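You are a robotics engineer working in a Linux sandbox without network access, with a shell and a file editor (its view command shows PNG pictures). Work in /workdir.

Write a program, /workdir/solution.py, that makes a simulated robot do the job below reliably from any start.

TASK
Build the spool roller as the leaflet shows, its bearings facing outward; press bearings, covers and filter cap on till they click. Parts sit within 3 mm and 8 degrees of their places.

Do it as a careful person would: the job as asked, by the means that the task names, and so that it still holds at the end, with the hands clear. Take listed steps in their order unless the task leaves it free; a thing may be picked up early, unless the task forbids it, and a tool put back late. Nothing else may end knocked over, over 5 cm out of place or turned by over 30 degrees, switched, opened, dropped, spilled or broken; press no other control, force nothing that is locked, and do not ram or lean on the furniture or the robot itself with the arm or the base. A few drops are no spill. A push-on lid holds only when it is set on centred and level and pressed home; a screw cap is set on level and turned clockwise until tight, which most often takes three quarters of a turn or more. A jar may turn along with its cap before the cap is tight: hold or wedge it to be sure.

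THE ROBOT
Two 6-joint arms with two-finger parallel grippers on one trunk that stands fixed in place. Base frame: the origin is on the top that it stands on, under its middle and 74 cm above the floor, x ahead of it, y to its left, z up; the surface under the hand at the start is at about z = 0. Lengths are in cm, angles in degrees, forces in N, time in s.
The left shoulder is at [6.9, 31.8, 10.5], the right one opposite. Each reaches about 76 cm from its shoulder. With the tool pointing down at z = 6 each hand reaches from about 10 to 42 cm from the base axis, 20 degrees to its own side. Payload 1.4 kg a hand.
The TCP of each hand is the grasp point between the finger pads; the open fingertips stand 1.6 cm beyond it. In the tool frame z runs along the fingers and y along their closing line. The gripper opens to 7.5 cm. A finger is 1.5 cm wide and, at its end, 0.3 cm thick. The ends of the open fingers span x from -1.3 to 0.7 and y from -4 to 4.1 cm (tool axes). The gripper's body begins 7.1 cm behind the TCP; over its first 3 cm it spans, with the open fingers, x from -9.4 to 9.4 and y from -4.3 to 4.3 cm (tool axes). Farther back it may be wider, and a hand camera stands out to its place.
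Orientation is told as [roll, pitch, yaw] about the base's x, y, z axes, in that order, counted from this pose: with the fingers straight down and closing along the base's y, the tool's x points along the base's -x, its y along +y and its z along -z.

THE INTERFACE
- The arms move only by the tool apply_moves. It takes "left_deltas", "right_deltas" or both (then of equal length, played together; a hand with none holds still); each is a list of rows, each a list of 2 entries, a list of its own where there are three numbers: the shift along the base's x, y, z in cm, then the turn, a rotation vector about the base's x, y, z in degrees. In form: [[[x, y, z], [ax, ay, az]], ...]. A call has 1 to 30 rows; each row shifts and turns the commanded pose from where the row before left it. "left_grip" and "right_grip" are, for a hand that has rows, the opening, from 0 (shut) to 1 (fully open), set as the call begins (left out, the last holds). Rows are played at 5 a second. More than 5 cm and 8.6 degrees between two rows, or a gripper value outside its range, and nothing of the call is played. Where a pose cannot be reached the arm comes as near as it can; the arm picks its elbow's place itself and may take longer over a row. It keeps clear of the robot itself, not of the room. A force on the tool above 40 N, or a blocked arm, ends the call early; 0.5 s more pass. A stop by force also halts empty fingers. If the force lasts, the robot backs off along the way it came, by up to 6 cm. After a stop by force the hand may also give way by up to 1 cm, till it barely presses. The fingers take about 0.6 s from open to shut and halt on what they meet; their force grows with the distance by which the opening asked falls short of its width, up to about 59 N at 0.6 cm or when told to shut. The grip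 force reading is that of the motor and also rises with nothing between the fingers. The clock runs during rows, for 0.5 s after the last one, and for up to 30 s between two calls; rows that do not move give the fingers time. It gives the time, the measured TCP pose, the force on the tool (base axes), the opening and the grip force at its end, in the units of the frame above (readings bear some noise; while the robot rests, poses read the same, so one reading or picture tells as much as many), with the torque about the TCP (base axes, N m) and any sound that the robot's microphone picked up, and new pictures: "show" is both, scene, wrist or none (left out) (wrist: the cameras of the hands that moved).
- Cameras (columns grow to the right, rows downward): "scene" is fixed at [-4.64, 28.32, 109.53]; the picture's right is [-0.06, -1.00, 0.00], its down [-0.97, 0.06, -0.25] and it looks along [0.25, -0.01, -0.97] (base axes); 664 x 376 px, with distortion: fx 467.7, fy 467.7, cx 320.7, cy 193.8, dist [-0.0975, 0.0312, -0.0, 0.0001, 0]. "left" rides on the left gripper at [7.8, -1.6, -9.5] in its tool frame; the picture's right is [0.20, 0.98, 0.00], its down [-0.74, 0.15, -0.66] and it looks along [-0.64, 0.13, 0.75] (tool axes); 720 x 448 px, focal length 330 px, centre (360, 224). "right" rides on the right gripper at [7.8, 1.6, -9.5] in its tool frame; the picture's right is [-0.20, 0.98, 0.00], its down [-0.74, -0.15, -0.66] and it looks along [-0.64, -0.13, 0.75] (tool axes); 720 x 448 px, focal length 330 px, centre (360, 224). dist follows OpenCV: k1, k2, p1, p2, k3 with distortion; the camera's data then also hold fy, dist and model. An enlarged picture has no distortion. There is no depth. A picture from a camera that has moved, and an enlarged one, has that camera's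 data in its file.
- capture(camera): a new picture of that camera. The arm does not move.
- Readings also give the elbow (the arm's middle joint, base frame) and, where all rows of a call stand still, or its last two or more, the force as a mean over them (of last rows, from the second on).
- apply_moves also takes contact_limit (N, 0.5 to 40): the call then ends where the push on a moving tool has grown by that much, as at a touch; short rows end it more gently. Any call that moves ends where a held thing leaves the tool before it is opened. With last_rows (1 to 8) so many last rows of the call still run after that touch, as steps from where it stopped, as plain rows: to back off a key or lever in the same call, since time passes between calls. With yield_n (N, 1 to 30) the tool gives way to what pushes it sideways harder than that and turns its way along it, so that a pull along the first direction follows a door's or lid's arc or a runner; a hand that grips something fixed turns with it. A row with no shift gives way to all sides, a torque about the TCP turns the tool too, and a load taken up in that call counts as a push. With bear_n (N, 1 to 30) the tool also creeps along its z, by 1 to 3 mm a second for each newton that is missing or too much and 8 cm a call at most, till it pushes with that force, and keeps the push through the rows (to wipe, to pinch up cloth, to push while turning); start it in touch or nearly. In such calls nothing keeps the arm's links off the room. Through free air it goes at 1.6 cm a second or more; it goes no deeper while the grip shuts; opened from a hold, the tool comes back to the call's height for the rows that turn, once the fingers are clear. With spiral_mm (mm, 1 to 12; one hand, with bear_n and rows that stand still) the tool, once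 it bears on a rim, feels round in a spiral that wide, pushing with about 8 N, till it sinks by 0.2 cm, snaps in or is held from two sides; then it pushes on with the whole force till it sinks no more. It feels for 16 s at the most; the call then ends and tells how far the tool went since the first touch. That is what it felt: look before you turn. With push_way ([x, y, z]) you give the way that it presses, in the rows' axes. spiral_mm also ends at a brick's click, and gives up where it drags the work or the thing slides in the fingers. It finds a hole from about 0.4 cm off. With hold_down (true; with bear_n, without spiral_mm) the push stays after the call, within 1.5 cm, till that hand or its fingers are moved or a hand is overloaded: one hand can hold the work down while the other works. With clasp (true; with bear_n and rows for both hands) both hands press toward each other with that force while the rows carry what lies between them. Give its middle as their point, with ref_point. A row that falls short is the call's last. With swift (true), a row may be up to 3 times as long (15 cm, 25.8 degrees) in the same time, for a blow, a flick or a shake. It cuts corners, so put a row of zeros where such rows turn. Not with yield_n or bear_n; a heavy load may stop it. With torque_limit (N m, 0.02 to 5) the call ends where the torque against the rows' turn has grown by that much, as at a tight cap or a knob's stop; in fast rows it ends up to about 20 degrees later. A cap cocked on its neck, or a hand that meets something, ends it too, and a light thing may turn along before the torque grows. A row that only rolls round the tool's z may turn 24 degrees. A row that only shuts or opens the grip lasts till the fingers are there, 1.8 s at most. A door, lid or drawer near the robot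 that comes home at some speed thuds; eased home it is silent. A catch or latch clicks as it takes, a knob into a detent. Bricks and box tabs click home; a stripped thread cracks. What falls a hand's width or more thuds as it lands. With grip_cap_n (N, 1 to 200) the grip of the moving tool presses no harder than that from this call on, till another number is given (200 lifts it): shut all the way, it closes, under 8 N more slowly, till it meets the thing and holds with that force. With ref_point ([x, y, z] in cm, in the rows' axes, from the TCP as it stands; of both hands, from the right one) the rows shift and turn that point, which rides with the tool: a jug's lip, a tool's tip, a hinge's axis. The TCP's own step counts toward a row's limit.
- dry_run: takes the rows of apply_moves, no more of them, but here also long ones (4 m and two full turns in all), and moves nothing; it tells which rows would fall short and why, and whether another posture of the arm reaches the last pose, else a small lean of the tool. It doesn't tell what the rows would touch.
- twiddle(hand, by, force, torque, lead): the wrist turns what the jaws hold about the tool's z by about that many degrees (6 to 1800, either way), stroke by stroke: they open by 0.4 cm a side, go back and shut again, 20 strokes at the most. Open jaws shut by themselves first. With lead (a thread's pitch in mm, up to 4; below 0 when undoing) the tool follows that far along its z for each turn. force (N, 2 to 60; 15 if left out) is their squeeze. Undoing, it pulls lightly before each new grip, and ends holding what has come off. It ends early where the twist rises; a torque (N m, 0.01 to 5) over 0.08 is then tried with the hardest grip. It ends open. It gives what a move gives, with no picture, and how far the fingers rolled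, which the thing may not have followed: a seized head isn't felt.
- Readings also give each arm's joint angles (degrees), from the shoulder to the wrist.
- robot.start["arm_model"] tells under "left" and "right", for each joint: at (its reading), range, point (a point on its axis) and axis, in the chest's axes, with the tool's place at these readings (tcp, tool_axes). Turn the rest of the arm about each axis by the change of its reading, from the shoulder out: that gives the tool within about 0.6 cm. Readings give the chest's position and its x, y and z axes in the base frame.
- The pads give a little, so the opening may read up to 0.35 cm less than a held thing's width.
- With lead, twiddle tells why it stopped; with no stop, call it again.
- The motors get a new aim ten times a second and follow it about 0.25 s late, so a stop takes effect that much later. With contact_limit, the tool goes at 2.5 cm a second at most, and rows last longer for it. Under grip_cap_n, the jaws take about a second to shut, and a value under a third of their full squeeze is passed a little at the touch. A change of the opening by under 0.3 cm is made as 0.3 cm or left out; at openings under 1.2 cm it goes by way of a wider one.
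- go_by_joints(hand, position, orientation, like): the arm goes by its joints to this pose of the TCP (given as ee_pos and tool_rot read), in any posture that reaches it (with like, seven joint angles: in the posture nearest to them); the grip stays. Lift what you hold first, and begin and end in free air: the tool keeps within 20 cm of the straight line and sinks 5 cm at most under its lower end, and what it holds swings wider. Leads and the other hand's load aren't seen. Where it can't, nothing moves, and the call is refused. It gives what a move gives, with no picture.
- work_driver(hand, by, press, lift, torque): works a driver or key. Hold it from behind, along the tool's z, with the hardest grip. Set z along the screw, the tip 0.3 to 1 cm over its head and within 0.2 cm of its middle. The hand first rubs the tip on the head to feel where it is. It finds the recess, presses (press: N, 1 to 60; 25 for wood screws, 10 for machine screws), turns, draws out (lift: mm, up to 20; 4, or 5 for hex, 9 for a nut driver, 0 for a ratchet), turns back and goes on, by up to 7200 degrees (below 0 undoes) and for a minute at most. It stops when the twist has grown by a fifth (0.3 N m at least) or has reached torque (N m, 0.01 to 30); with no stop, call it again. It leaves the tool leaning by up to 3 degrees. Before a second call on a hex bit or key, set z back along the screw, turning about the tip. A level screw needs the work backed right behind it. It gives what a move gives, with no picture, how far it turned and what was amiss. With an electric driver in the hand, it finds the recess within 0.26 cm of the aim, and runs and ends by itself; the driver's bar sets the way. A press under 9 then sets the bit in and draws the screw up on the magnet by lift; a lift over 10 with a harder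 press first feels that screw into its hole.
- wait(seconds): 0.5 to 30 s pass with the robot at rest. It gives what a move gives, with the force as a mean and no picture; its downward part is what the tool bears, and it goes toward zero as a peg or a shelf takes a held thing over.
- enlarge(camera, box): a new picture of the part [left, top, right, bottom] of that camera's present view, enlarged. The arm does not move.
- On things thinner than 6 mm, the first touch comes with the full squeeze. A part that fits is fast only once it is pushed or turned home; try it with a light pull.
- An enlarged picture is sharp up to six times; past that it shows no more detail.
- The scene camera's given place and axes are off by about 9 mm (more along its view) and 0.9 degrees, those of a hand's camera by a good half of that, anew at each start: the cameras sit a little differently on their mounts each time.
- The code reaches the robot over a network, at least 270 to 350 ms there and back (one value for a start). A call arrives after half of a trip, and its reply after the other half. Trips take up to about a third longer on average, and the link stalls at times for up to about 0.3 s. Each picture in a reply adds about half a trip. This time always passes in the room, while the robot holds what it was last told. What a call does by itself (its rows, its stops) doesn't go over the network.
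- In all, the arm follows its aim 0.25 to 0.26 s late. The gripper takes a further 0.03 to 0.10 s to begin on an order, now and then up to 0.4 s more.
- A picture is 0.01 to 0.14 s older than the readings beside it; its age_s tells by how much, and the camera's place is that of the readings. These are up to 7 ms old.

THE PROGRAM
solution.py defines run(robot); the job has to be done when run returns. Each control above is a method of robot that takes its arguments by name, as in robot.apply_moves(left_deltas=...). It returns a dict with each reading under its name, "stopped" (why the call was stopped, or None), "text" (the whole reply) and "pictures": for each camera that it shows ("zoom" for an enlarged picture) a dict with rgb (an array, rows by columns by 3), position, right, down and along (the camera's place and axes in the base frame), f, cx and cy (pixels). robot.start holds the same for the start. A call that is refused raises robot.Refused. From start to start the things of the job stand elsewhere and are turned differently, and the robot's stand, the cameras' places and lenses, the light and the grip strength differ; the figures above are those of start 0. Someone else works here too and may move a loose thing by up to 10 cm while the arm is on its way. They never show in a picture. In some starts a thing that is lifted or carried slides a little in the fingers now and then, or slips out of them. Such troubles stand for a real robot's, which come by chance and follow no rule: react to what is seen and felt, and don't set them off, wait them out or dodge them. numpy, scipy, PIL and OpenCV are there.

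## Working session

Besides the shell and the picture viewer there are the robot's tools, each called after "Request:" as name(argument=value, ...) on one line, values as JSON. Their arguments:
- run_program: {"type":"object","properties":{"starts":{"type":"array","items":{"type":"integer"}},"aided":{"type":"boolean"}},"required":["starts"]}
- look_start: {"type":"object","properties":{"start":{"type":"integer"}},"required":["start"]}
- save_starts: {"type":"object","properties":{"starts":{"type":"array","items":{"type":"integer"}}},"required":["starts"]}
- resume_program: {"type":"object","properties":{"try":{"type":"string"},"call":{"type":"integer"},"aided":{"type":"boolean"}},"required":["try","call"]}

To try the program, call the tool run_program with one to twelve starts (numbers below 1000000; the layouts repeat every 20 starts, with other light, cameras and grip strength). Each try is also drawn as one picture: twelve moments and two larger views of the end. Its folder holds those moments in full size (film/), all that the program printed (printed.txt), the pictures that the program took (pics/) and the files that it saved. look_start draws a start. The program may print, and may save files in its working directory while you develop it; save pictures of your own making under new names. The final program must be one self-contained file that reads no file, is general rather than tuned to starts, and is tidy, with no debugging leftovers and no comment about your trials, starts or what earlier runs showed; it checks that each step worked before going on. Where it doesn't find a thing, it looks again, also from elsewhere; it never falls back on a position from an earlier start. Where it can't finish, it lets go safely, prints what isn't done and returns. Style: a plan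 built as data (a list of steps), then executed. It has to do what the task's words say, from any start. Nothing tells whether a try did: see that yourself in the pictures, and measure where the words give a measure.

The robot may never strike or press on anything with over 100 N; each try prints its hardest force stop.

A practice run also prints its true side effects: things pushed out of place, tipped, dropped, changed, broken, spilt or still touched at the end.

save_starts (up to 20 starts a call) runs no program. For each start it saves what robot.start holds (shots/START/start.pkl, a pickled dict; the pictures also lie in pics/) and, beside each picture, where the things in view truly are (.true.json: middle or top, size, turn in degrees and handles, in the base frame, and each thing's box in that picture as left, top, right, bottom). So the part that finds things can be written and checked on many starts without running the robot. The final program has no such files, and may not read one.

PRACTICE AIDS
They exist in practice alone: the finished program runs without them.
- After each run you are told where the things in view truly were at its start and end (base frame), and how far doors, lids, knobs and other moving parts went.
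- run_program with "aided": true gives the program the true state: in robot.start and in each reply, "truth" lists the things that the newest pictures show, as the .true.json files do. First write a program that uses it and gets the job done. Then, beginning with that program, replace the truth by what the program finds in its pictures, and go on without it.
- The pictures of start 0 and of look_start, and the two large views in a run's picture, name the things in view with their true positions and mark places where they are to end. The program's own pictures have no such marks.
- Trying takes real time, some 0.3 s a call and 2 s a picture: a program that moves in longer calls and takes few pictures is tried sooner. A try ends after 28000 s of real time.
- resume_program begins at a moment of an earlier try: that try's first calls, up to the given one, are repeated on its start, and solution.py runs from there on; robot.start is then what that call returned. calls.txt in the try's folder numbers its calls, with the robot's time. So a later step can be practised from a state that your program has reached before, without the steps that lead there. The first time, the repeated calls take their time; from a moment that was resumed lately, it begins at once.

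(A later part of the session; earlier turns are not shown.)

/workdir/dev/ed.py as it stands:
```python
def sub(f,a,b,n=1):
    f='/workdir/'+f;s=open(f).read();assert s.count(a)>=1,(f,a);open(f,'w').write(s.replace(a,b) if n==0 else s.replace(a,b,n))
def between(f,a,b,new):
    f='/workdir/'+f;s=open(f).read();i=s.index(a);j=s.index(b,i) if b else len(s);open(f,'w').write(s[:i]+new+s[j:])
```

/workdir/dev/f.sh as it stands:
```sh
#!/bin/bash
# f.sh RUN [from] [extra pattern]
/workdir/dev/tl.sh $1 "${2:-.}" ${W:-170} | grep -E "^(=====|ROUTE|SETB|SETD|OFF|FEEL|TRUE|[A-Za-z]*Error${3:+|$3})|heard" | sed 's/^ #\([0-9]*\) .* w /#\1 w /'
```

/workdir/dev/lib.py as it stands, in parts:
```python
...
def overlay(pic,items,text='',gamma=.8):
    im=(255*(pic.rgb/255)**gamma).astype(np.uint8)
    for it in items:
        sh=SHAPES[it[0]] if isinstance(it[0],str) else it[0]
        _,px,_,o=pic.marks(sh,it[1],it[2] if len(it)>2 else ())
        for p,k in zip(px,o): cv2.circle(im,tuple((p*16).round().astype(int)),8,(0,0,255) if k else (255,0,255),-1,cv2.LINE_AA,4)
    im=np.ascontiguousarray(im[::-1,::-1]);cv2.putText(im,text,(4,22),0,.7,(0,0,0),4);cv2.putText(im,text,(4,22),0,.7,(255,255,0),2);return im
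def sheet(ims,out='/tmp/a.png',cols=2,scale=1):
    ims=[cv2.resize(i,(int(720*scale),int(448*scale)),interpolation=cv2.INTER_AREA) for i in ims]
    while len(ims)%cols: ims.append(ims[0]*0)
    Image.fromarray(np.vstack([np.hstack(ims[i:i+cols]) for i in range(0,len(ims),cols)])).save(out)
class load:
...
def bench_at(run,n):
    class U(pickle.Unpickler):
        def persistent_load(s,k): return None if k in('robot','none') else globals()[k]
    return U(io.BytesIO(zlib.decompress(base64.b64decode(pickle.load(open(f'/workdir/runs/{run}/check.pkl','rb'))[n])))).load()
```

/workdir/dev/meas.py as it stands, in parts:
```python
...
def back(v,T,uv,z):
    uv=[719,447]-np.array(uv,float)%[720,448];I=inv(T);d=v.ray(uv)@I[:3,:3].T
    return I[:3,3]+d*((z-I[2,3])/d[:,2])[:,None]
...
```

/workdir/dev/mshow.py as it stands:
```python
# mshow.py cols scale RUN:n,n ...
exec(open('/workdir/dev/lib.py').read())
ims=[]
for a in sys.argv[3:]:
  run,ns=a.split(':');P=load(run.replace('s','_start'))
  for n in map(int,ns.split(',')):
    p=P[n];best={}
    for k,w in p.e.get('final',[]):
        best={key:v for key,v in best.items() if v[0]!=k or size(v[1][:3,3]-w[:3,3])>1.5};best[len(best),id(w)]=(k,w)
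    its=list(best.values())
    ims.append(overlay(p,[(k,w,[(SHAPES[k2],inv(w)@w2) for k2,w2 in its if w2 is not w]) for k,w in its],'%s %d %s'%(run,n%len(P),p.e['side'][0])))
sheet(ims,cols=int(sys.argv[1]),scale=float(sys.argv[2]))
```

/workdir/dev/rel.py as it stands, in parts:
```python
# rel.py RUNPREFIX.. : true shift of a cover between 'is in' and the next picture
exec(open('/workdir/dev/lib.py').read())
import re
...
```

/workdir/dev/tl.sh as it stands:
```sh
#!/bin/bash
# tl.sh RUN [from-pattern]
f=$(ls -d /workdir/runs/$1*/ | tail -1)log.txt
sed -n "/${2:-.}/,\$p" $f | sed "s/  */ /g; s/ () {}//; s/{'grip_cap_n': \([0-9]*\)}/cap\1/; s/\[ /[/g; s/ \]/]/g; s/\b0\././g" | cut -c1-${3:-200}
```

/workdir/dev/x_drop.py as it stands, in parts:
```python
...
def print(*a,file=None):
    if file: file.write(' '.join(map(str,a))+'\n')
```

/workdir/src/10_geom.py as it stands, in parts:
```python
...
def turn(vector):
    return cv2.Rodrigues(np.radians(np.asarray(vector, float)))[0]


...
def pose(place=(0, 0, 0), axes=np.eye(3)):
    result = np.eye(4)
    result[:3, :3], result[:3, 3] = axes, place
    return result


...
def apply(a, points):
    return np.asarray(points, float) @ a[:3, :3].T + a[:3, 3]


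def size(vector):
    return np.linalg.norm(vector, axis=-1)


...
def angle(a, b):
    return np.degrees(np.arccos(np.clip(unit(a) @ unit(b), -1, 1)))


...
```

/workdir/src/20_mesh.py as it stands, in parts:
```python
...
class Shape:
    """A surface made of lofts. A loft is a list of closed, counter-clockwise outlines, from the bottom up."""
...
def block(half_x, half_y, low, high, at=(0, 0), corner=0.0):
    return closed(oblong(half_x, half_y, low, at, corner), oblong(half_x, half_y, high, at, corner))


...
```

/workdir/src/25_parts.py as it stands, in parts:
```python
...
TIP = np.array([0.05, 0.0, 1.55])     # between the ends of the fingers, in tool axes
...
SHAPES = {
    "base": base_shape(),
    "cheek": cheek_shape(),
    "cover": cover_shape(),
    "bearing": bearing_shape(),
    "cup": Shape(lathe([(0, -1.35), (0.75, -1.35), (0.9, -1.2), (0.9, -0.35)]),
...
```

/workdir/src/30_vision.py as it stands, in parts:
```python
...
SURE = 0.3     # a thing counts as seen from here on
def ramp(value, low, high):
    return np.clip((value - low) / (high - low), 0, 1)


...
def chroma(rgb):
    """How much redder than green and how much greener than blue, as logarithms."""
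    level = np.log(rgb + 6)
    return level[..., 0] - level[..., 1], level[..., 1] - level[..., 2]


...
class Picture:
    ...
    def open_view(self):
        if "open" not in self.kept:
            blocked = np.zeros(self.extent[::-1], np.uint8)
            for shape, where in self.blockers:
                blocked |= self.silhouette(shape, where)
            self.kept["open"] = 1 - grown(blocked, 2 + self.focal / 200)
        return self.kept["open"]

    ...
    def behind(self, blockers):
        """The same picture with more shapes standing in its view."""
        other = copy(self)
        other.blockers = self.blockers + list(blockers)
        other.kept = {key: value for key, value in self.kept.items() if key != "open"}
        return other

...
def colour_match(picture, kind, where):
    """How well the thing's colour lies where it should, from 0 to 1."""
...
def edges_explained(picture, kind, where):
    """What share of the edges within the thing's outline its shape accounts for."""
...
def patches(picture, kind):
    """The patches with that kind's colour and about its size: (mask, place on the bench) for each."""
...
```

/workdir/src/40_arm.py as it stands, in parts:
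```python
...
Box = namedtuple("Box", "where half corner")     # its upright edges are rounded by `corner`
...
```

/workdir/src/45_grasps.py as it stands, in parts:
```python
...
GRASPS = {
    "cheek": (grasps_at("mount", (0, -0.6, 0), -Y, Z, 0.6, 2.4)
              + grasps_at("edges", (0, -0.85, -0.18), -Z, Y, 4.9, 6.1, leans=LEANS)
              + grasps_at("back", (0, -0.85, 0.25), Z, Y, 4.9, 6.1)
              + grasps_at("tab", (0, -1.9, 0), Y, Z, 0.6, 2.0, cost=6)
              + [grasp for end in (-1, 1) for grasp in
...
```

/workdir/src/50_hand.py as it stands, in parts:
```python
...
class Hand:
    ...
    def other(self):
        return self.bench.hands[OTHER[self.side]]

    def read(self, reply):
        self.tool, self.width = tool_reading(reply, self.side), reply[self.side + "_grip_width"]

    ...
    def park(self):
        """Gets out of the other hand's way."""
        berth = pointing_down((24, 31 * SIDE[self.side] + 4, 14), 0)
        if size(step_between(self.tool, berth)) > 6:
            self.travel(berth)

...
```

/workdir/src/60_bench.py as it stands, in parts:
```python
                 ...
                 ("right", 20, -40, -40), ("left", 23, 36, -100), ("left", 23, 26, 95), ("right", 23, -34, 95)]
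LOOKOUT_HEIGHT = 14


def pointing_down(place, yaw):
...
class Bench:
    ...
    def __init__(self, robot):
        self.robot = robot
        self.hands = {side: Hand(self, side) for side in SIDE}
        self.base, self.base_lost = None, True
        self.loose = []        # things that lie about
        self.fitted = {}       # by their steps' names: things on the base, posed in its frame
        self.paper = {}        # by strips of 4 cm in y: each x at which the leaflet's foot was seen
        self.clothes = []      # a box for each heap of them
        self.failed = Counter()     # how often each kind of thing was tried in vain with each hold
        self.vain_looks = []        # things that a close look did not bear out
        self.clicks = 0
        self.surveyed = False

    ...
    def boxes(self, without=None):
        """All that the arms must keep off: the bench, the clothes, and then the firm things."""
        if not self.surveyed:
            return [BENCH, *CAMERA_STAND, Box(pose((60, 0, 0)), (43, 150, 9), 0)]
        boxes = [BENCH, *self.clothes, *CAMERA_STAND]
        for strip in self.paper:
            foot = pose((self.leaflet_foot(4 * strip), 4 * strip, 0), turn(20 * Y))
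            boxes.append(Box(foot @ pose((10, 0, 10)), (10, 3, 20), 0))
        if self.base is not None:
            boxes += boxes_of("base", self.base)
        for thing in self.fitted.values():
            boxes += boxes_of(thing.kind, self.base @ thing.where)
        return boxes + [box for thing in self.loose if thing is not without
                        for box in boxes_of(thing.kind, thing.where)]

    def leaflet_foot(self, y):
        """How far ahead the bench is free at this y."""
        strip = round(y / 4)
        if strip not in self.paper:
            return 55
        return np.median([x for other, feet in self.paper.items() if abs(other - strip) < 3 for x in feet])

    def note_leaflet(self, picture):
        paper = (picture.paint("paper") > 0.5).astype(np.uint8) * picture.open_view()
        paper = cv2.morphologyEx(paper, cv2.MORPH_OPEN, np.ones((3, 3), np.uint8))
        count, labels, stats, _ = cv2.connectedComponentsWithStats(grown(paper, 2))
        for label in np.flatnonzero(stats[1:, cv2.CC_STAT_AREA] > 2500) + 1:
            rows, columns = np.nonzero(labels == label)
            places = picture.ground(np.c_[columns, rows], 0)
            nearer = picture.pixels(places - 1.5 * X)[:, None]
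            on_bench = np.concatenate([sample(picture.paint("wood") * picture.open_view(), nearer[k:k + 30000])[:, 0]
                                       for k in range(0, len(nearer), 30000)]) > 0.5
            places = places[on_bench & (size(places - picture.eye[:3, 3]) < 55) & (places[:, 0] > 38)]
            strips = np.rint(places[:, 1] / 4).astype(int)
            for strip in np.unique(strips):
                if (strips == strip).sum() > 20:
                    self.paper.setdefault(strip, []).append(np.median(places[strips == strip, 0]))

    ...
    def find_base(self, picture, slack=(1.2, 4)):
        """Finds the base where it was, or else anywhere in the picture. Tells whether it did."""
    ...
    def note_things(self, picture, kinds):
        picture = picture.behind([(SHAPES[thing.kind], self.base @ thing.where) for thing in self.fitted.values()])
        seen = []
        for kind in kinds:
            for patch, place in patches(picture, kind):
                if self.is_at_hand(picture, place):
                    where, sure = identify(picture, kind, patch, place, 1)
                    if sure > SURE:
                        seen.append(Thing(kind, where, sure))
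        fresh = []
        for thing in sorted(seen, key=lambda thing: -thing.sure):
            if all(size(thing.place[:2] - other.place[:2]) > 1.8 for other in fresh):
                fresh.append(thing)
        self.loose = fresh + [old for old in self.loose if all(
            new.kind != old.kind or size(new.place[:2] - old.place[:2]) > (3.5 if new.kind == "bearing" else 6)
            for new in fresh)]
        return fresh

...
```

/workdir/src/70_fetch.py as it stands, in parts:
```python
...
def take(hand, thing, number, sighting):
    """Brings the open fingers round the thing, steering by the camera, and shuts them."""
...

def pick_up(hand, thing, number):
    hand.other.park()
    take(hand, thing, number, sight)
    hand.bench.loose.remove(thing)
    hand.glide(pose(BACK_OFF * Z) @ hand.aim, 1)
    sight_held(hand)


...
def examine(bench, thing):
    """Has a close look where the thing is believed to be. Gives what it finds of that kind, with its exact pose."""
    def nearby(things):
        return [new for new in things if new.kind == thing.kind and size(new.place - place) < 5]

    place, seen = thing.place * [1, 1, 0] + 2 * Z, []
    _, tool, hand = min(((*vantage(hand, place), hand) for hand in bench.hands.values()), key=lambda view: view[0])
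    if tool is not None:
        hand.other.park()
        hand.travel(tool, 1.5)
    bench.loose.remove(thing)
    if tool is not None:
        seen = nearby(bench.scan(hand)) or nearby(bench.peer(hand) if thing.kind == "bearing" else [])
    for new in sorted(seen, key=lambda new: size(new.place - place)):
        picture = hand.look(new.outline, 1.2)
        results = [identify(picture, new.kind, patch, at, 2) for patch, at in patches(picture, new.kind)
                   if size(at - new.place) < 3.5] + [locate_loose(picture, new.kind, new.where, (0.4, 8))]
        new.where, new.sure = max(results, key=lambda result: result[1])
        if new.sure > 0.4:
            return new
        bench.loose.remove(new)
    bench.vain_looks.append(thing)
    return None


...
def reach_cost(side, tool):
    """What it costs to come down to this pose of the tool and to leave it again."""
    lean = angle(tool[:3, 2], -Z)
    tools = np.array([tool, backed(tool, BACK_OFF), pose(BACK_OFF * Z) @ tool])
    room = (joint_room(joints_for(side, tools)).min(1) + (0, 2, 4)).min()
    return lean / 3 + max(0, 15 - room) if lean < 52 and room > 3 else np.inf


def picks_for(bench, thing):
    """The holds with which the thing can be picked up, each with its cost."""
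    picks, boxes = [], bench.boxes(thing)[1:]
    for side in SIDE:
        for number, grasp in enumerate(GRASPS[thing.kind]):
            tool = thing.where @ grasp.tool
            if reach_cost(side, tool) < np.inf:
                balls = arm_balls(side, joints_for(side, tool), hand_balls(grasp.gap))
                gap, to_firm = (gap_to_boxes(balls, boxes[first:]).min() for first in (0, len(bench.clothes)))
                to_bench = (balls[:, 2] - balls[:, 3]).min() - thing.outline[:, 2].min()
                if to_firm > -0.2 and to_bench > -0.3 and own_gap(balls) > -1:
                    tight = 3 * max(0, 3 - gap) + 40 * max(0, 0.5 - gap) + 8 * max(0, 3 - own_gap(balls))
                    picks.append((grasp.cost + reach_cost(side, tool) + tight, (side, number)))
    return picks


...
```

View /tmp/a.png

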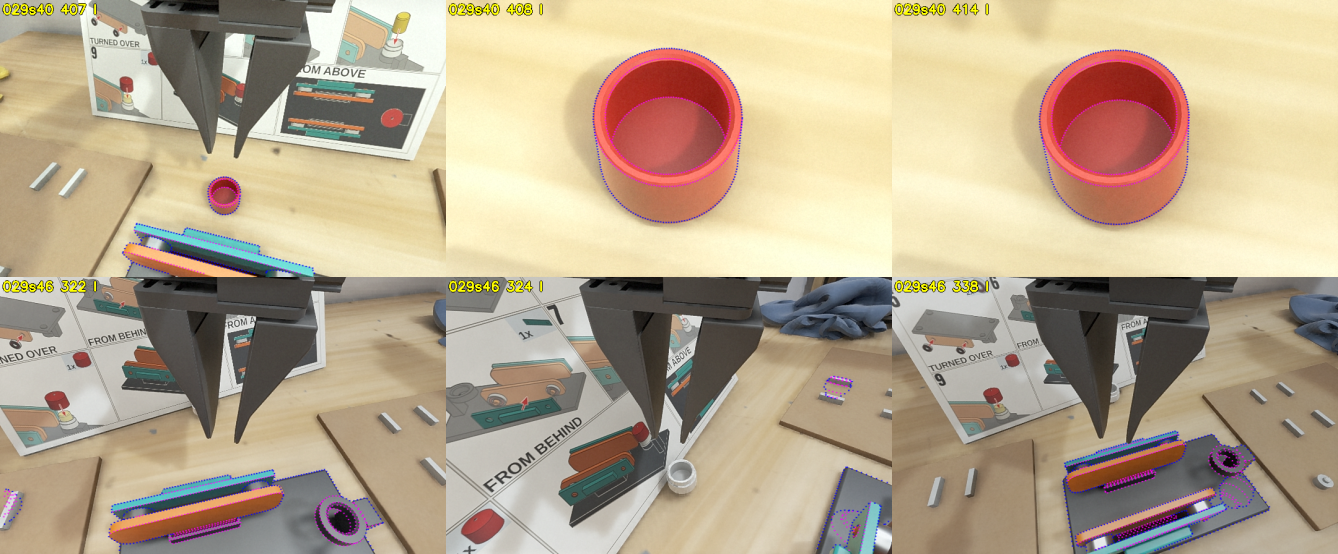

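```bash
cd /workdir && sed -n '1,/def marks/p' src/30_vision.py; sed -n '/^def locate(/,/^def patches/p' src/30_vision.py; grep -n "def block" -A6 src/20_mesh.py; grep -n "class Shape" -A6 src/20_mesh.py
```

```text
# ---------------------------------------------------------------- seeing

RANDOM = np.random.default_rng(1)
SURE = 0.3     # a thing counts as seen from here on


def ramp(value, low, high):
    return np.clip((value - low) / (high - low), 0, 1)


def grown(mask, pixels):
    return cv2.dilate(mask, np.ones((2 * int(pixels) + 1,) * 2, np.uint8))


def chroma(rgb):
    """How much redder than green and how much greener than blue, as logarithms."""
    level = np.log(rgb + 6)
    return level[..., 0] - level[..., 1], level[..., 1] - level[..., 2]


def wood_tint(rgb):
    """The bench's chroma in this camera: the yardstick for all other colours."""
    red, warm = chroma(np.asarray(rgb, np.float32))
    wood = (red > 0.03) & (red < 0.35) & (warm > 0.15) & (warm < 0.6) & (rgb[..., 1] > 80)
    return (float(np.median(red[wood])), float(np.median(warm[wood]))) if wood.any() else (0.16, 0.27)


class Picture:
    """A picture, the pose of its camera, and the shapes (with their poses) that stand in its view."""

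    def __init__(self, shot, eye, tint, blockers=()):
        self.rgb = np.asarray(shot["rgb"], np.float32)
        self.focal, self.centre = shot["f"], np.array([shot["cx"], shot["cy"]]) - 0.5
        self.eye, self.tint, self.blockers = eye, tint, list(blockers)
        self.extent = np.array(self.rgb.shape[1::-1])
        self.kept = {}

    def pixels(self, points):
        ahead = apply(inv(self.eye), points)
        return ahead[..., :2] / np.maximum(ahead[..., 2:], 0.3) * self.focal + self.centre

    def ground(self, pixels, height):
        """Where the rays through these pixels meet the level `height`."""
        flat = (np.asarray(pixels, float) - self.centre) / self.focal
        rays = np.concatenate([flat, np.ones_like(flat[..., :1])], -1) @ self.eye[:3, :3].T
        return self.eye[:3, 3] + rays * (height - self.eye[2, 3]) / np.minimum(rays[..., 2:], -0.01)

    def smooth(self, blur):
        blur = 0.8 * 2 ** max(0, round(np.log2(blur / 0.8)))
        if blur not in self.kept:
            self.kept[blur] = cv2.GaussianBlur(16 * np.sqrt(self.rgb + 4), (0, 0), blur)
        return self.kept[blur]

    def paint(self, kind):
        """For each pixel, from 0 to 1, how well it has the colour of that kind of thing."""
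        if kind not in self.kept:
            rgb = cv2.GaussianBlur(self.rgb, (0, 0), 1.0)
            red, warm = chroma(rgb)
            wood_red, wood_warm = self.tint
            wood = (np.abs(red - wood_red) < 0.08) & (np.abs(warm - wood_warm) < 0.12)
            light = rgb[..., 0] / (np.median(rgb[..., 0][wood]) if wood.mean() > 0.05 else 170.0)
            pale = ramp((red + warm) / (wood_red + wood_warm), 0.9, 0.1) * ramp(red, -0.25, -0.15)
            grey = ramp(pale, 0.2, 0.55)
            crimson = ramp(red - 1.3 * warm, 0.15, 0.35) * ramp(red - wood_red, 0.08, 0.2)
            self.kept[kind] = {
                "cheek": ramp(red - wood_red, 0.11, 0.23) * (1 - crimson) * ramp(light + ramp(red, 0.5, 1), 0.4, 0.65),
                "cover": ramp(red, -0.15, -0.35) * ramp(warm, -0.2, -0.1),
                "plug": ramp(warm - wood_warm - 2 * (red - wood_red), 0.2, 0.38) * ramp(warm - wood_warm, 0.05, 0.2),
                "cap": crimson,
                "bearing": crimson,
                "cup": pale * ramp(light, 0.4, 0.6),
                "denim": ramp(warm - wood_warm, -0.29, -0.35) * ramp(red, -0.35, -0.25),
                "paper": grey * ramp(light, 0.75, 0.9),
                "wood": wood,
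                "steel": grey,
                "base": np.maximum(grey * ramp(light, 0.95, 0.75), ramp(light, 0.3, 0.2)),
            }[kind].astype(np.float32)
        return self.kept[kind]

    def silhouette(self, shape, where, shrink=1):
        mask = np.zeros(self.extent[::-1] // shrink, np.uint8)
        for piece in shape.pieces:
            corners = np.clip(self.pixels(apply(where, piece)) / shrink * 8, -1e5, 1e5).astype(np.int32)
            cv2.fillConvexPoly(mask, cv2.convexHull(corners), 1, shift=3)
        return mask

    def open_view(self):
        if "open" not in self.kept:
            blocked = np.zeros(self.extent[::-1], np.uint8)
            for shape, where in self.blockers:
                blocked |= self.silhouette(shape, where)
            self.kept["open"] = 1 - grown(blocked, 2 + self.focal / 200)
        return self.kept["open"]

    def edges(self):
        """The picture's edges, one pixel wide, as complex numbers: strength from 0 to 1, and twice the angle."""
        if "edges" not in self.kept:
            image = self.smooth(self.focal / 800)
            dx, dy = (cv2.Sobel(image, cv2.CV_32F, k, 1 - k) for k in (1, 0))
            contrast = np.hypot(dx, dy).max(2)
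            least = max(10, 3 * np.median(contrast))
            thin = cv2.Canny(dx.astype(np.int16), dy.astype(np.int16), least, 1.5 * least, L2gradient=True) > 0
            way = np.exp(1j * np.angle(((dx + 1j * dy) ** 2).sum(2)))
            self.kept["edges"] = thin * way * contrast / (contrast + 2 * least)
        return self.kept["edges"]

    def behind(self, blockers):
        """The same picture with more shapes standing in its view."""
        other = copy(self)
        other.blockers = self.blockers + list(blockers)
        other.kept = {key: value for key, value in self.kept.items() if key != "open"}
        return other

    def marks(self, shape, where, riders=(), count=500):
def locate(picture, kind, guess, slack, pivot=None):
    """The pose of a thing near a guess, and how sure that is, from 0 to 1. The slack holds for the pivot's axes."""
    pivot = guess if pivot is None else pivot
    moved, match, _ = fit(picture, [(SHAPES[kind], inv(pivot) @ guess)], pivot, slack)
    where = moved @ inv(pivot) @ guess
    return where, match * colour_match(picture, kind, where) * edges_explained(picture, kind, where)


def other_guesses(picture, parts, guess, reach, count):
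    """The guess, shifted by up to `reach` to where the parts' edges have most edges of the picture along them."""
    ray, found = guess[:3, 3] - picture.eye[:3, 3], []
    spectrum = np.fft.fft2(picture.edges() * picture.open_view())
    for deeper in (0, -0.6 * reach, 0.6 * reach):
        where, drawn = pose(deeper * unit(ray)) @ guess, np.zeros(spectrum.shape, complex)
        scale = picture.focal / max(apply(inv(picture.eye), where[:3, 3])[2], 5)
        for part in parts:
            _, pixels, normals, _ = picture.marks(part[0], where @ part[1], riders_of(part, parts))
            drawn[tuple(np.rint(pixels).astype(int).T[::-1])] = (normals @ [1, 1j]) ** 2
        overlap = np.fft.fftshift(np.fft.ifft2(spectrum * np.fft.fft2(drawn).conj()).real) / (abs(drawn).sum() + 20)
        overlap = cv2.GaussianBlur(overlap, (0, 0), 0.08 * scale + 1)
        for peak in np.argwhere(overlap == cv2.dilate(overlap, np.ones((int(1.4 * scale) + 3,) * 2)))[:2000]:
            shift = picture.eye[:3, :2] @ (peak[::-1] - picture.extent / 2) / scale
            if size(shift) < reach:
                found.append((overlap[tuple(peak)] * (0.08 * scale + 1), pose(shift) @ where))
    return [where for _, where in sorted(found, key=lambda option: -option[0])[:count]]


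def follow(picture, kind, guess, slack):
    """Like `locate`, but it also tries from farther off."""
    results = [locate(picture, kind, guess, slack)]
    if results[0][1] < 0.55:
        results += [locate(picture, kind, other, slack)
                    for other in other_guesses(picture, [(SHAPES[kind], pose())], guess, 3 * slack[0], 4)]
    return max(results, key=lambda result: result[1])


def middle_of(mask):
    moments = cv2.moments(mask, True)
    return np.array([moments["m10"], moments["m01"]]) / max(moments["m00"], 1)


def patches(picture, kind):
71:def block(half_x, half_y, low, high, at=(0, 0), corner=0.0):
72-    return closed(oblong(half_x, half_y, low, at, corner), oblong(half_x, half_y, high, at, corner))
73-
74-
75-def rounded_block(half_x, half_y, low, high, bevel, at=(0, 0), corner=0.0):
76-    corner = max(corner, 1.05 * bevel)
77-    steps = [(bevel * (1 - np.sin(a)), bevel * (1 - np.cos(a))) for a in np.radians([0, 30, 60, 90])]
3:class Shape:
4-    """A surface made of lofts. A loft is a list of closed, counter-clockwise outlines, from the bottom up."""
5-
6-    def __init__(self, *lofts, paint=None):
7-        faces, normals, ends, sides = [], [], [], []
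8-        for loft in lofts:
9-            a = np.array(loft, float)
```

```bash
cd /workdir && sed -n '/^def colour_match/,/^def locate(/p' src/30_vision.py; cat > dev/t_cap.py <<'E'
exec(open('/workdir/dev/lib.py').read())
kind=sys.argv[1]
for d in sorted(glob.glob('/workdir/runs/02[489]*')):
    P=load(d.split('/')[-1]);o=[]
    for n,e in enumerate(P.L):
        if e['f']>700 and not e['held']:
            T=[t for t in e['truth'] if t['name'].endswith(kind) and t['centre'][2]<3]
            W=[w for k,w in e.get('final',[]) if k==kind and any(size(w[:3,3]-t['centre'])<2 for t in T)]
            if W and len(o)<3 or W and d.endswith('40') and n in(408,414):
                p=P[n];w=W[0];o.append('%d: %.2f %.2f'%(n,colour_match(p,kind,w),edges_explained(p,kind,w)))
    print(d[-11:],' | '.join(o))
E
python3 dev/t_cap.py cap; python3 - <<'E'
exec(open('/workdir/dev/lib.py').read())
P=load('029_start40');p=P[408];print(p.tint)
for x,y in ((360,125),(360,110),(300,140),(360,215),(360,320),(250,250),(100,100)):
    c=p.rgb[y-3:y+3,x-3:x+3].mean((0,1));print(c,np.round(chroma(c),2))
E
```

```text
def colour_match(picture, kind, where):
    """How well the thing's colour lies where it should, from 0 to 1."""
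    if kind == "bearing":
        eye = unit(apply(inv(where), picture.eye[:3, 3]))
        seal = picture.pixels(apply(where, lathe([(0.76, 0.33 * np.sign(eye[2]))])))
        shown = sample(picture.open_view(), seal) * (abs(eye[2]) > 0.35)
        return ramp(((sample(picture.paint(kind), seal) * shown).sum() + 1) / (shown.sum() + 1), 0, 0.7)
    drawn = picture.silhouette(SHAPES[kind], where) * picture.open_view()
    around = grown(drawn, 2 + 0.1 * np.sqrt(drawn.sum())) * picture.open_view()
    masks = [(picture.paint(SHAPES[kind].paint) > level) * around for level in LEVELS]
    shaded = kind == "cup" and size(where[:3, 3] - picture.eye[:3, 3]) < 18.5     # it then has the bench's colour
    return max(0.85 * shaded, *((drawn & mask).sum() / max((drawn | mask).sum(), 1) for mask in masks))


def edges_explained(picture, kind, where):
    """What share of the edges within the thing's outline its shape accounts for."""
    shape, scale = SHAPES[kind], picture.focal / size(where[:3, 3] - picture.eye[:3, 3])
    drawn = np.zeros(picture.extent[::-1], np.uint8)
    columns, rows = np.rint(picture.marks(shape, where, count=3000)[1]).astype(int).T
    drawn[rows, columns] = 1
    edges = abs(picture.edges()) * picture.open_view() * grown(picture.silhouette(shape, where), 1 + 0.1 * scale)
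    return (edges * grown(drawn, 2 + 0.04 * scale)).sum() / max(edges.sum(), 1)


def locate(picture, kind, guess, slack, pivot=None):
024_start21 323: 0.94 0.86 | 324: 0.95 0.81 | 325: 0.96 0.68
024_start24 274: 0.96 0.88 | 275: 0.95 0.80 | 276: 0.95 0.80
024_start27 341: 0.97 0.89 | 342: 0.97 0.79 | 343: 0.98 0.83
024_start32 
024_start35 352: 0.96 0.90 | 353: 0.93 0.84 | 354: 0.94 0.81
024_start36 
024_start39 316: 0.93 0.77 | 317: 0.92 0.79 | 318: 0.92 0.72
028_start41 321: 0.96 0.90 | 322: 0.96 0.79 | 323: 0.96 0.83
028_start47 326: 0.95 0.82 | 327: 0.97 0.90 | 328: 0.98 0.80
028_start48 316: 0.96 0.84 | 320: 0.95 0.86 | 321: 0.95 0.85
028_start51 276: 0.97 0.84 | 277: 0.97 0.91 | 278: 0.98 0.90
028_start52 298: 0.97 0.85 | 299: 0.98 0.62 | 300: 0.93 0.78
028_start54 293: 0.92 0.89 | 294: 0.95 0.77 | 295: 0.96 0.87
028_start56 310: 0.93 0.71 | 311: 0.94 0.79 | 312: 0.95 0.77
028_start59 306: 0.95 0.75 | 307: 0.77 0.70 | 308: 0.80 0.76
029_start40 400: 0.96 0.84 | 401: 0.96 0.87 | 402: 0.96 0.81 | 408: 0.77 0.74 | 414: 0.79 0.74
029_start42 514: 0.96 0.88 | 515: 0.82 0.67 | 516: 0.87 0.72
029_start43 
029_start44 405: 0.94 0.88 | 406: 0.91 0.91 | 407: 0.87 0.77
029_start45 
029_start46 
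(0.13242435455322266, 0.30910444259643555)
[177.89  96.    65.92] [0.59 0.35]
[173.61  96.72  66.33] [0.56 0.35]
[202.25 105.75  72.47] [0.62 0.35]
[191.86  78.31  71.75] [0.85 0.08]
[139.33  23.94  16.61] [1.58 0.28]
[254.42  95.94  82.56] [0.94 0.14]
[253.81 250.86 203.08] [0.01 0.21]
```

```bash
cd /workdir && python3 - <<'E'
exec(open('/workdir/dev/ed.py').read())
sub('src/70_fetch.py','''        new.where, new.sure = max(results, key=lambda result: result[1])
        if new.sure > 0.4:
''','''        enough = SURE if new.sure > 0.55 else 0.4
        new.where, new.sure = max(results, key=lambda result: result[1])
        if new.sure > enough:
''')
sub('src/60_bench.py','''        for strip in self.paper:
            foot = pose((self.leaflet_foot(4 * strip), 4 * strip, 0), turn(20 * Y))
            boxes.append(Box(foot @ pose((10, 0, 10)), (10, 3, 20), 0))
''','''        boxes += [Box(foot @ pose((10, 0, 10)), (10, 3, 20), 0) for foot in self.leaflet_strips()]
''')
sub('src/60_bench.py','''    def note_leaflet(self''','''    def leaflet_strips(self):
        """The pose of each strip of the leaflet, at its foot. It leans back."""
        return [pose((self.leaflet_foot(4 * strip), 4 * strip, 0), turn(20 * Y)) for strip in self.paper]

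    def note_leaflet(self''')
sub('src/60_bench.py','''        picture = picture.behind([(SHAPES[thing.kind], self.base @ thing.where) for thing in self.fitted.values()])
        seen = []
        for kind in kinds:
            for patch, place in patches(picture, kind):
''','''        picture = picture.behind([(SHAPES[thing.kind], self.base @ thing.where) for thing in self.fitted.values()])
        off_paper, seen = picture.behind([(PAPER_STRIP, foot) for foot in self.leaflet_strips()]), []
        for kind in kinds:
            for patch, place in patches(off_paper if kind == "cup" else picture, kind):
''')
sub('src/60_bench.py','''LOOKOUT_HEIGHT = 14
''','''LOOKOUT_HEIGHT = 14
PAPER_STRIP = Shape(block(1.5, 4, 0, 30))     # the white cup does not stand out against the leaflet
''')
E
cat > /tmp/t.py <<'E'
exec(open('/workdir/dev/lib.py').read())
P=load('029_start46');ims=[]
C=pickle.load(open('/workdir/runs/029_start46/check.pkl','rb'));k=max(C)
for n in (324,330,331,337):
    b=bench_at('029_start46',k);p=P[n]
    b.find_base(p)
    s=b.note_things(p,['cup'])
    print(n,[(t.place,round(t.sure,2),round(angle(t.where[:3,2],Z))) for t in s],b.leaflet_foot(17))
    for t in s: print([(round(c),h[0][0],h[1]) for c,h in sorted(picks_for(b,t))[:4]])
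    q=p.behind([(PAPER_STRIP, foot) for foot in b.leaflet_strips()]);q.rgb=q.rgb*(.5+.5*q.open_view()[...,None])
    print([pl for _,pl in patches(q,'cup')])
    ims.append(overlay(q,[('cup',t.where) for t in s],str(n)))
sheet(ims,scale=.7)
E
python3 /tmp/t.py
```

```text
324 [(array([45.  , 16.29,  1.39]), np.float64(0.69), 0)] 48.334512299867626
[(8, 'l', 3), (19, 'l', 28), (21, 'l', 12), (22, 'l', 14)]
[array([32.69, 10.43,  1.8 ]), array([34.75, 13.24,  1.8 ]), array([36.43, 12.8 ,  1.8 ]), array([44.61, 16.09,  1.8 ]), array([36.54, -4.32,  1.8 ]), array([36.34, -9.58,  1.8 ]), array([32.79, 11.1 ,  1.8 ])]
330 [] 48.334512299867626
[array([20.08, 23.77,  1.8 ]), array([23.96, 11.86,  1.8 ]), array([26.82, 35.39,  1.8 ]), array([33.91,  7.32,  1.8 ]), array([26.86, 38.89,  1.8 ])]
331 [] 48.334512299867626
[array([18.81, 21.18,  1.8 ]), array([26.52, 34.15,  1.8 ]), array([26.58, 37.49,  1.8 ]), array([12.62, 26.47,  1.8 ]), array([23.72,  7.8 ,  1.8 ]), array([17.59, 29.78,  1.8 ]), array([36.2 , 46.66,  1.8 ])]
337 [(array([44.25, 16.43,  1.88]), np.float64(0.5), 1)] 48.334512299867626
[(5, 'l', 3), (18, 'l', 28), (19, 'l', 14), (20, 'l', 23)]
[array([26.99, 39.44,  1.8 ]), array([44.05, 15.87,  1.8 ]), array([36.34, 39.08,  1.8 ]), array([35.64, 19.44,  1.8 ]), array([36.19, 35.56,  1.8 ]), array([37.19, 49.34,  1.8 ])]
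```

View /tmp/a.png

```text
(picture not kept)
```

```bash
cd /workdir; dev/tl.sh 029_start42 "begin second far bearing" 140 | grep -E "^(TAKE|SETB| #| follow| pic)" | sed -n '/TAKE/,$p' | head -34; dev/tl.sh 029_start42 "begin second far bearing" 140 | grep -E "^TAKE" | head -12;  dev/tl.sh 029_start43 "begin first near bearing" 140 | grep -E "^TAKE" | head -6
```

```text
TAKE right bearing lying [19.08 -.55 1.27]
 #826 t1382 r 5 (3.6,) {} [17.24 -.61 6.54] err [.1 .07 -.17] F [1.3 2.1 .4] w 3.65 .0 
 pic 311 right f 952
 follow bearing sure .84 at [19.17 -.51 1.11] tilt 21 moved [.1 .05 -.16 -1.06 -1.26 -.49]
 #828 t1385 r 4 [17.8 -.4 4.56] err [-.14 .09 .2] F [.1 -1.1 .3] w 3.65 .1 
 pic 312 right f 1438
 follow bearing sure .68 at [19.29 -.62 1.12] tilt 22 moved [.11 -.11 .01 2. -.25 -.39]
 #830 t1387 r 2 [18.03 -.78 4.02] err [-.15 .03 -.15] F [-.1 .9 .] w 3.65 .0 
 #831 t1388 r 2 [18.04 -.72 4.28] err [-.15 .02 -.23] F [-.2 . -.6] w 3.65 .1 
 pic 313 right f 1429
 follow bearing sure .69 at [19.32 -.59 1.16] tilt 21 moved [.03 .03 .05 .01 .05 1.02]
 #833 t1390 r 4 [18.82 -.37 2.8] err [-.05 .23 .44] F [-1.7 -.4 3.6] w 3.64 .1 
 #834 t1391 r 2 [18.82 -.37 2.77] err [-.11 .46 .85] F [-1.4 2.6 6.5] w 3.64 .1 
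 #835 t1393 r 2 [18.82 -.38 2.75] err [-.13 .55 1.] F [-1.9 -.5 6.2] w 3.64 .0 
 #836 t1394 r 2 [18.82 -.38 2.76] err [-.13 .56 1.01] F [-.7 -1.1 6.1] w 3.64 .1 
 pic 314 right f 1561
 follow bearing sure .63 at [19.31 -.63 1.13] tilt 21 moved [-.01 -.04 -.03 -.92 .37 .54]
 #838 t1396 r 2 [18.83 -.37 2.76] err [-.12 .59 1.03] F [-1.6 -.5 5.6] w 3.64 .1 
 #839 t1397 r 2 [18.83 -.35 2.76] err [-.11 .62 1.03] F [-1.6 -1.3 4.2] w 3.64 .1 
 #840 t1398 r 2 [18.83 -.34 2.76] err [-.11 .64 1.02] F [-1.9 .9 5.3] w 3.64 .1 
 #841 t1399 r 2 [18.83 -.34 2.76] err [-.1 .66 1.01] F [-1.9 .1 5.9] w 3.64 .0 
 pic 315 right f 1554
 follow bearing sure .70 at [19.35 -.59 1.1] tilt 22 moved [.04 .03 -.03 -1.87 -.83 -2.2]
 #843 t1401 r 2 [18.81 -.26 2.75] err [-.15 .66 1.04] F [-1.3 -1.8 5.7] w 3.64 .0 
 #844 t1402 r 2 [18.8 -.26 2.77] err [-.18 .65 1.06] F [-.6 1.5 5.8] w 3.64 .1 
 #845 t1404 r 2 [18.8 -.26 2.76] err [-.19 .64 1.05] F [-1. .1 6.2] w 3.64 .0 
 #846 t1405 r 2 [18.81 -.27 2.76] err [-.19 .62 1.06] F [-2.1 -.5 6.] w 3.64 .2 
 pic 316 right f 1554
 follow bearing sure .70 at [19.32 -.64 1.1] tilt 22 moved [-.03 -.05 -. 2.71 .22 .36]
SETBACK the right hand does not get to the bearing
 #848 t1408 r 8 [17.39 -.84 6.19] err [.15 -.04 -.36] F [-.1 -.9 -1.2] w 3.65 .1 
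 #849 t1410 r 5 (1.5,) {} [19.3 -.68 10.98] err [-.02 -.04 -.02] F [-2.7 -3.3 -1.4] w 1.55 .0 
 pic 317 right f 330
 pic 318 right f 1914
TAKE right bearing lying [19.08 -.55 1.27]
TAKE left bearing lying [19.18 -.64 1.28]
TAKE right bearing lying [19.16 -.52 1.27]
TAKE left bearing lying [19.17 -.65 1.26]
TAKE right bearing lying [19.02 -.59 1.19]
TAKE right bearing lying [19.16 -.64 1.26]
TAKE left bearing lying [19.1 -.64 1.17]
TAKE right bearing lying [19.14 -.51 1.27]
TAKE left bearing lying [19.13 -.63 1.26]
TAKE left bearing lying [19.11 -.62 1.23]
TAKE right bearing lying [19.13 -.48 1.28]
TAKE right bearing lying [18.18 -.17 .92]
TAKE right bearing lying [22.38 .14 1.29]
TAKE right bearing lying [22.53 .04 1.29]
TAKE left bearing lying [22.55 .02 1.36]
TAKE right bearing lying [22.35 .14 1.32]
TAKE left bearing lying [22.6 .09 1.32]
TAKE left bearing mount [15.02 -3.65 1.37]
```

```bash
cd /workdir && n=$(dev/tl.sh 029_start43 "TAKE right bearing lying" 140 | grep -m4 " pic" | tail -1 | awk '{print $2}'); python3 dev/mshow.py 3 0.6 029s42:310,314,317 029s43:$((n-5)),$n,$((n+3)); python3 - <<'E'
exec(open('/workdir/dev/lib.py').read())
for run,at in (('029_start42',(19.2,-.6)),('029_start43',(22.5,0))):
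  P=load(run);last=None
  for n,e in enumerate(P.L):
    T=[(t['centre'],t.get('tilt')) for t in e['truth'] if t['name'].endswith('bearing') and size(np.array(t['centre'][:2])-at)<2.5]
    if T and T!=last and n<345: print(n,T,end=' ');last=T
    if n>(345 if '42' in run else 110): break
  print()
E
```

```text
276 [([20.7, -0.8, 5.1], 38), ([20.8, -1.1, 6.1], 39)] 281 [([20.6, -0.8, 5.1], 38), ([20.8, -1.1, 6.1], 39)] 283 [([20.6, -0.8, 5.1], 38), ([20.8, -1.1, 6.1], 38)] 285 [([19.8, -1.2, 0.7], 22), ([20.8, -1.1, 6.0], 38)] 286 [([19.8, -1.2, 0.7], 22)] 
48 [([22.8, 0.6, 1.2], 0)] 77 [([22.9, 0.6, 1.2], 0)] 106 [([22.8, 0.9, 5.0], 1)] 
```

View /tmp/a.png

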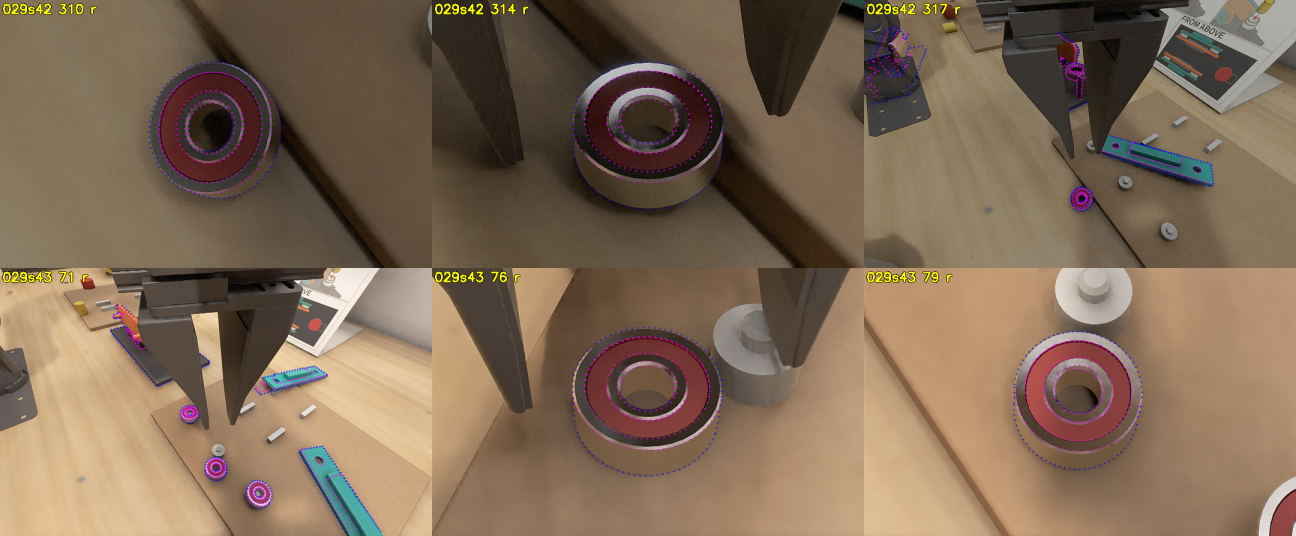

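```bash
cd /workdir && python3 - <<'E'
exec(open('/workdir/dev/ed.py').read())
sub('src/70_fetch.py','''def pick_up(hand, thing, number):
    hand.other.park()
    take(hand, thing, number, sight)
''','''def finger_ends(thing, grasp):
    return apply(thing.where @ grasp.tool, TIP + np.outer((-0.5, 0.5), grasp.gap * Y))


def pick_up(hand, thing, number):
    hand.other.park()
    try:
        take(hand, thing, number, sight)
    except Setback:
        hand.bench.snags.extend(finger_ends(thing, GRASPS[thing.kind][number]))
        raise
''')
sub('src/70_fetch.py','''                    picks.append((grasp.cost + reach_cost(side, tool) + tight, (side, number)))
''','''                    snags = sum(ramp(size(finger_ends(thing, grasp) - snag).min(), 2.4, 0) for snag in bench.snags)
                    picks.append((grasp.cost + reach_cost(side, tool) + tight + 20 * snags, (side, number)))
''')
sub('src/60_bench.py','''        self.vain_looks = []  ''','''        self.snags = []             # where the finger ends were to go in those tries
        self.vain_looks = []  ''')
E
dev/f.sh 029_start42 "begin first far bearing" "DROPPED| #.*\(0,\) cap200" | sed '/begin second far/,$d' | cut -c1-150 | head -70
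```

```text
===== CHECKPOINT 529 begin first far bearing
ROUTE bearing [('r', 33, 'lying'), ('l', 18, 'mount')] cpu 2
DROPPED [([20.2, -7.1, .8], 30, -139.0)]
SETBACK the bearing slipped out of the right hand
===== CHECKPOINT 549 begin first far bearing
ROUTE bearing [('r', 35, 'lying'), ('l', 14, 'mount')] cpu 2
===== CHECKPOINT 595 in hand first far bearing
OFF [.7 4.48 2.48] [.36 2.94 .22] true-est [-.04 .05 -.03]
OFF [.14 .18 2.63] [-.04 .41 .11] true-est [.01 .02 -.03]
FEEL
OFF [-.06 -.18 1.63] [.33 -.5 .19] true-est [.03 -.02 -.07]
OFF [-.01 .08 1.71] [.19 .01 -.43] true-est [.04 -.06 -.06]
OFF [.1 -.1 .83] [-1.09 -.18 -.47] true-est [-.04 -.1 -.01]
OFF [.09 -.08 .36] [.34 -.07 -.32] true-est [.02 -.07 -.06]
===== CHECKPOINT 612 is in first far bearing
===== CHECKPOINT 615 press first far bearing
#626 w .6 51.8 
#639 w .6 51.8 
SETBACK the first far bearing has fallen off
===== CHECKPOINT 641 begin first far bearing
ROUTE bearing [('r', 34, 'lying'), ('l', 16, 'mount')] cpu 2
===== CHECKPOINT 675 in hand first far bearing
OFF [.86 4.82 2.71] [.01 2.96 .2] true-est [.04 -.01 .02]
OFF [.15 .07 2.63] [-.16 .25 .35] true-est [.01 -.08 -.02]
FEEL
OFF [-.12 -.08 1.58] [.6 -.36 -.12] true-est [.06 -.03 .02]
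OFF [.03 .1 1.76] [-.18 -.31 .13] true-est [.08 -.07 .]
OFF [.13 -.03 1.09] [-1.82 -.96 .36] true-est [-.03 -.1 -.08]
OFF [.14 -.07 .34] [-.71 -.42 .3] true-est [.01 -.13 -.11]
===== CHECKPOINT 692 is in first far bearing
===== CHECKPOINT 695 press first far bearing
#703 w .58 51.6 
#714 w .6 51.2 
SETBACK the first far bearing has fallen off
===== CHECKPOINT 716 begin first far bearing
ROUTE bearing [('l', 24, 'lying'), ('r', 13, 'mount'), ('l', 4, 'mount')] cpu 3
===== CHECKPOINT 778 in hand first far bearing
OFF [-.16 3.17 2.36] [.31 -.01 -.23] true-est [-.04 . .09]
OFF [.03 .43 2.66] [-1.49 -.42 .08] true-est [-.01 .01 .12]
FEEL
OFF [-.01 -.32 1.76] [-.15 -.06 .11] true-est [-.1 .09 .08]
OFF [.19 .15 1.62] [1.01 -.07 -.04] true-est [-.07 .05 .02]
OFF [-.15 -.04 1.64] [.53 .33 -.21] true-est [-.11 .06 .06]
OFF [-.02 .07 1.68] [-.81 -.16 -.01] true-est [-.04 .06 .1]
OFF [.09 -.17 .48] [-.57 -.22 .21] true-est [.02 -.02 .03]
===== CHECKPOINT 804 is in first far bearing
===== CHECKPOINT 807 press first far bearing
#816 w 1.32 52.0 heard: snap
TRUE [('cheek', [32.3, 23.8, 3.4], 93, 92.0), ('cheek', [25.9, 23.6, 3.4], 93, -88.0), ('aring', [26.0, 19.1, 4.2], 93, -90.0), ('aring', [32.5, 19.3,
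```

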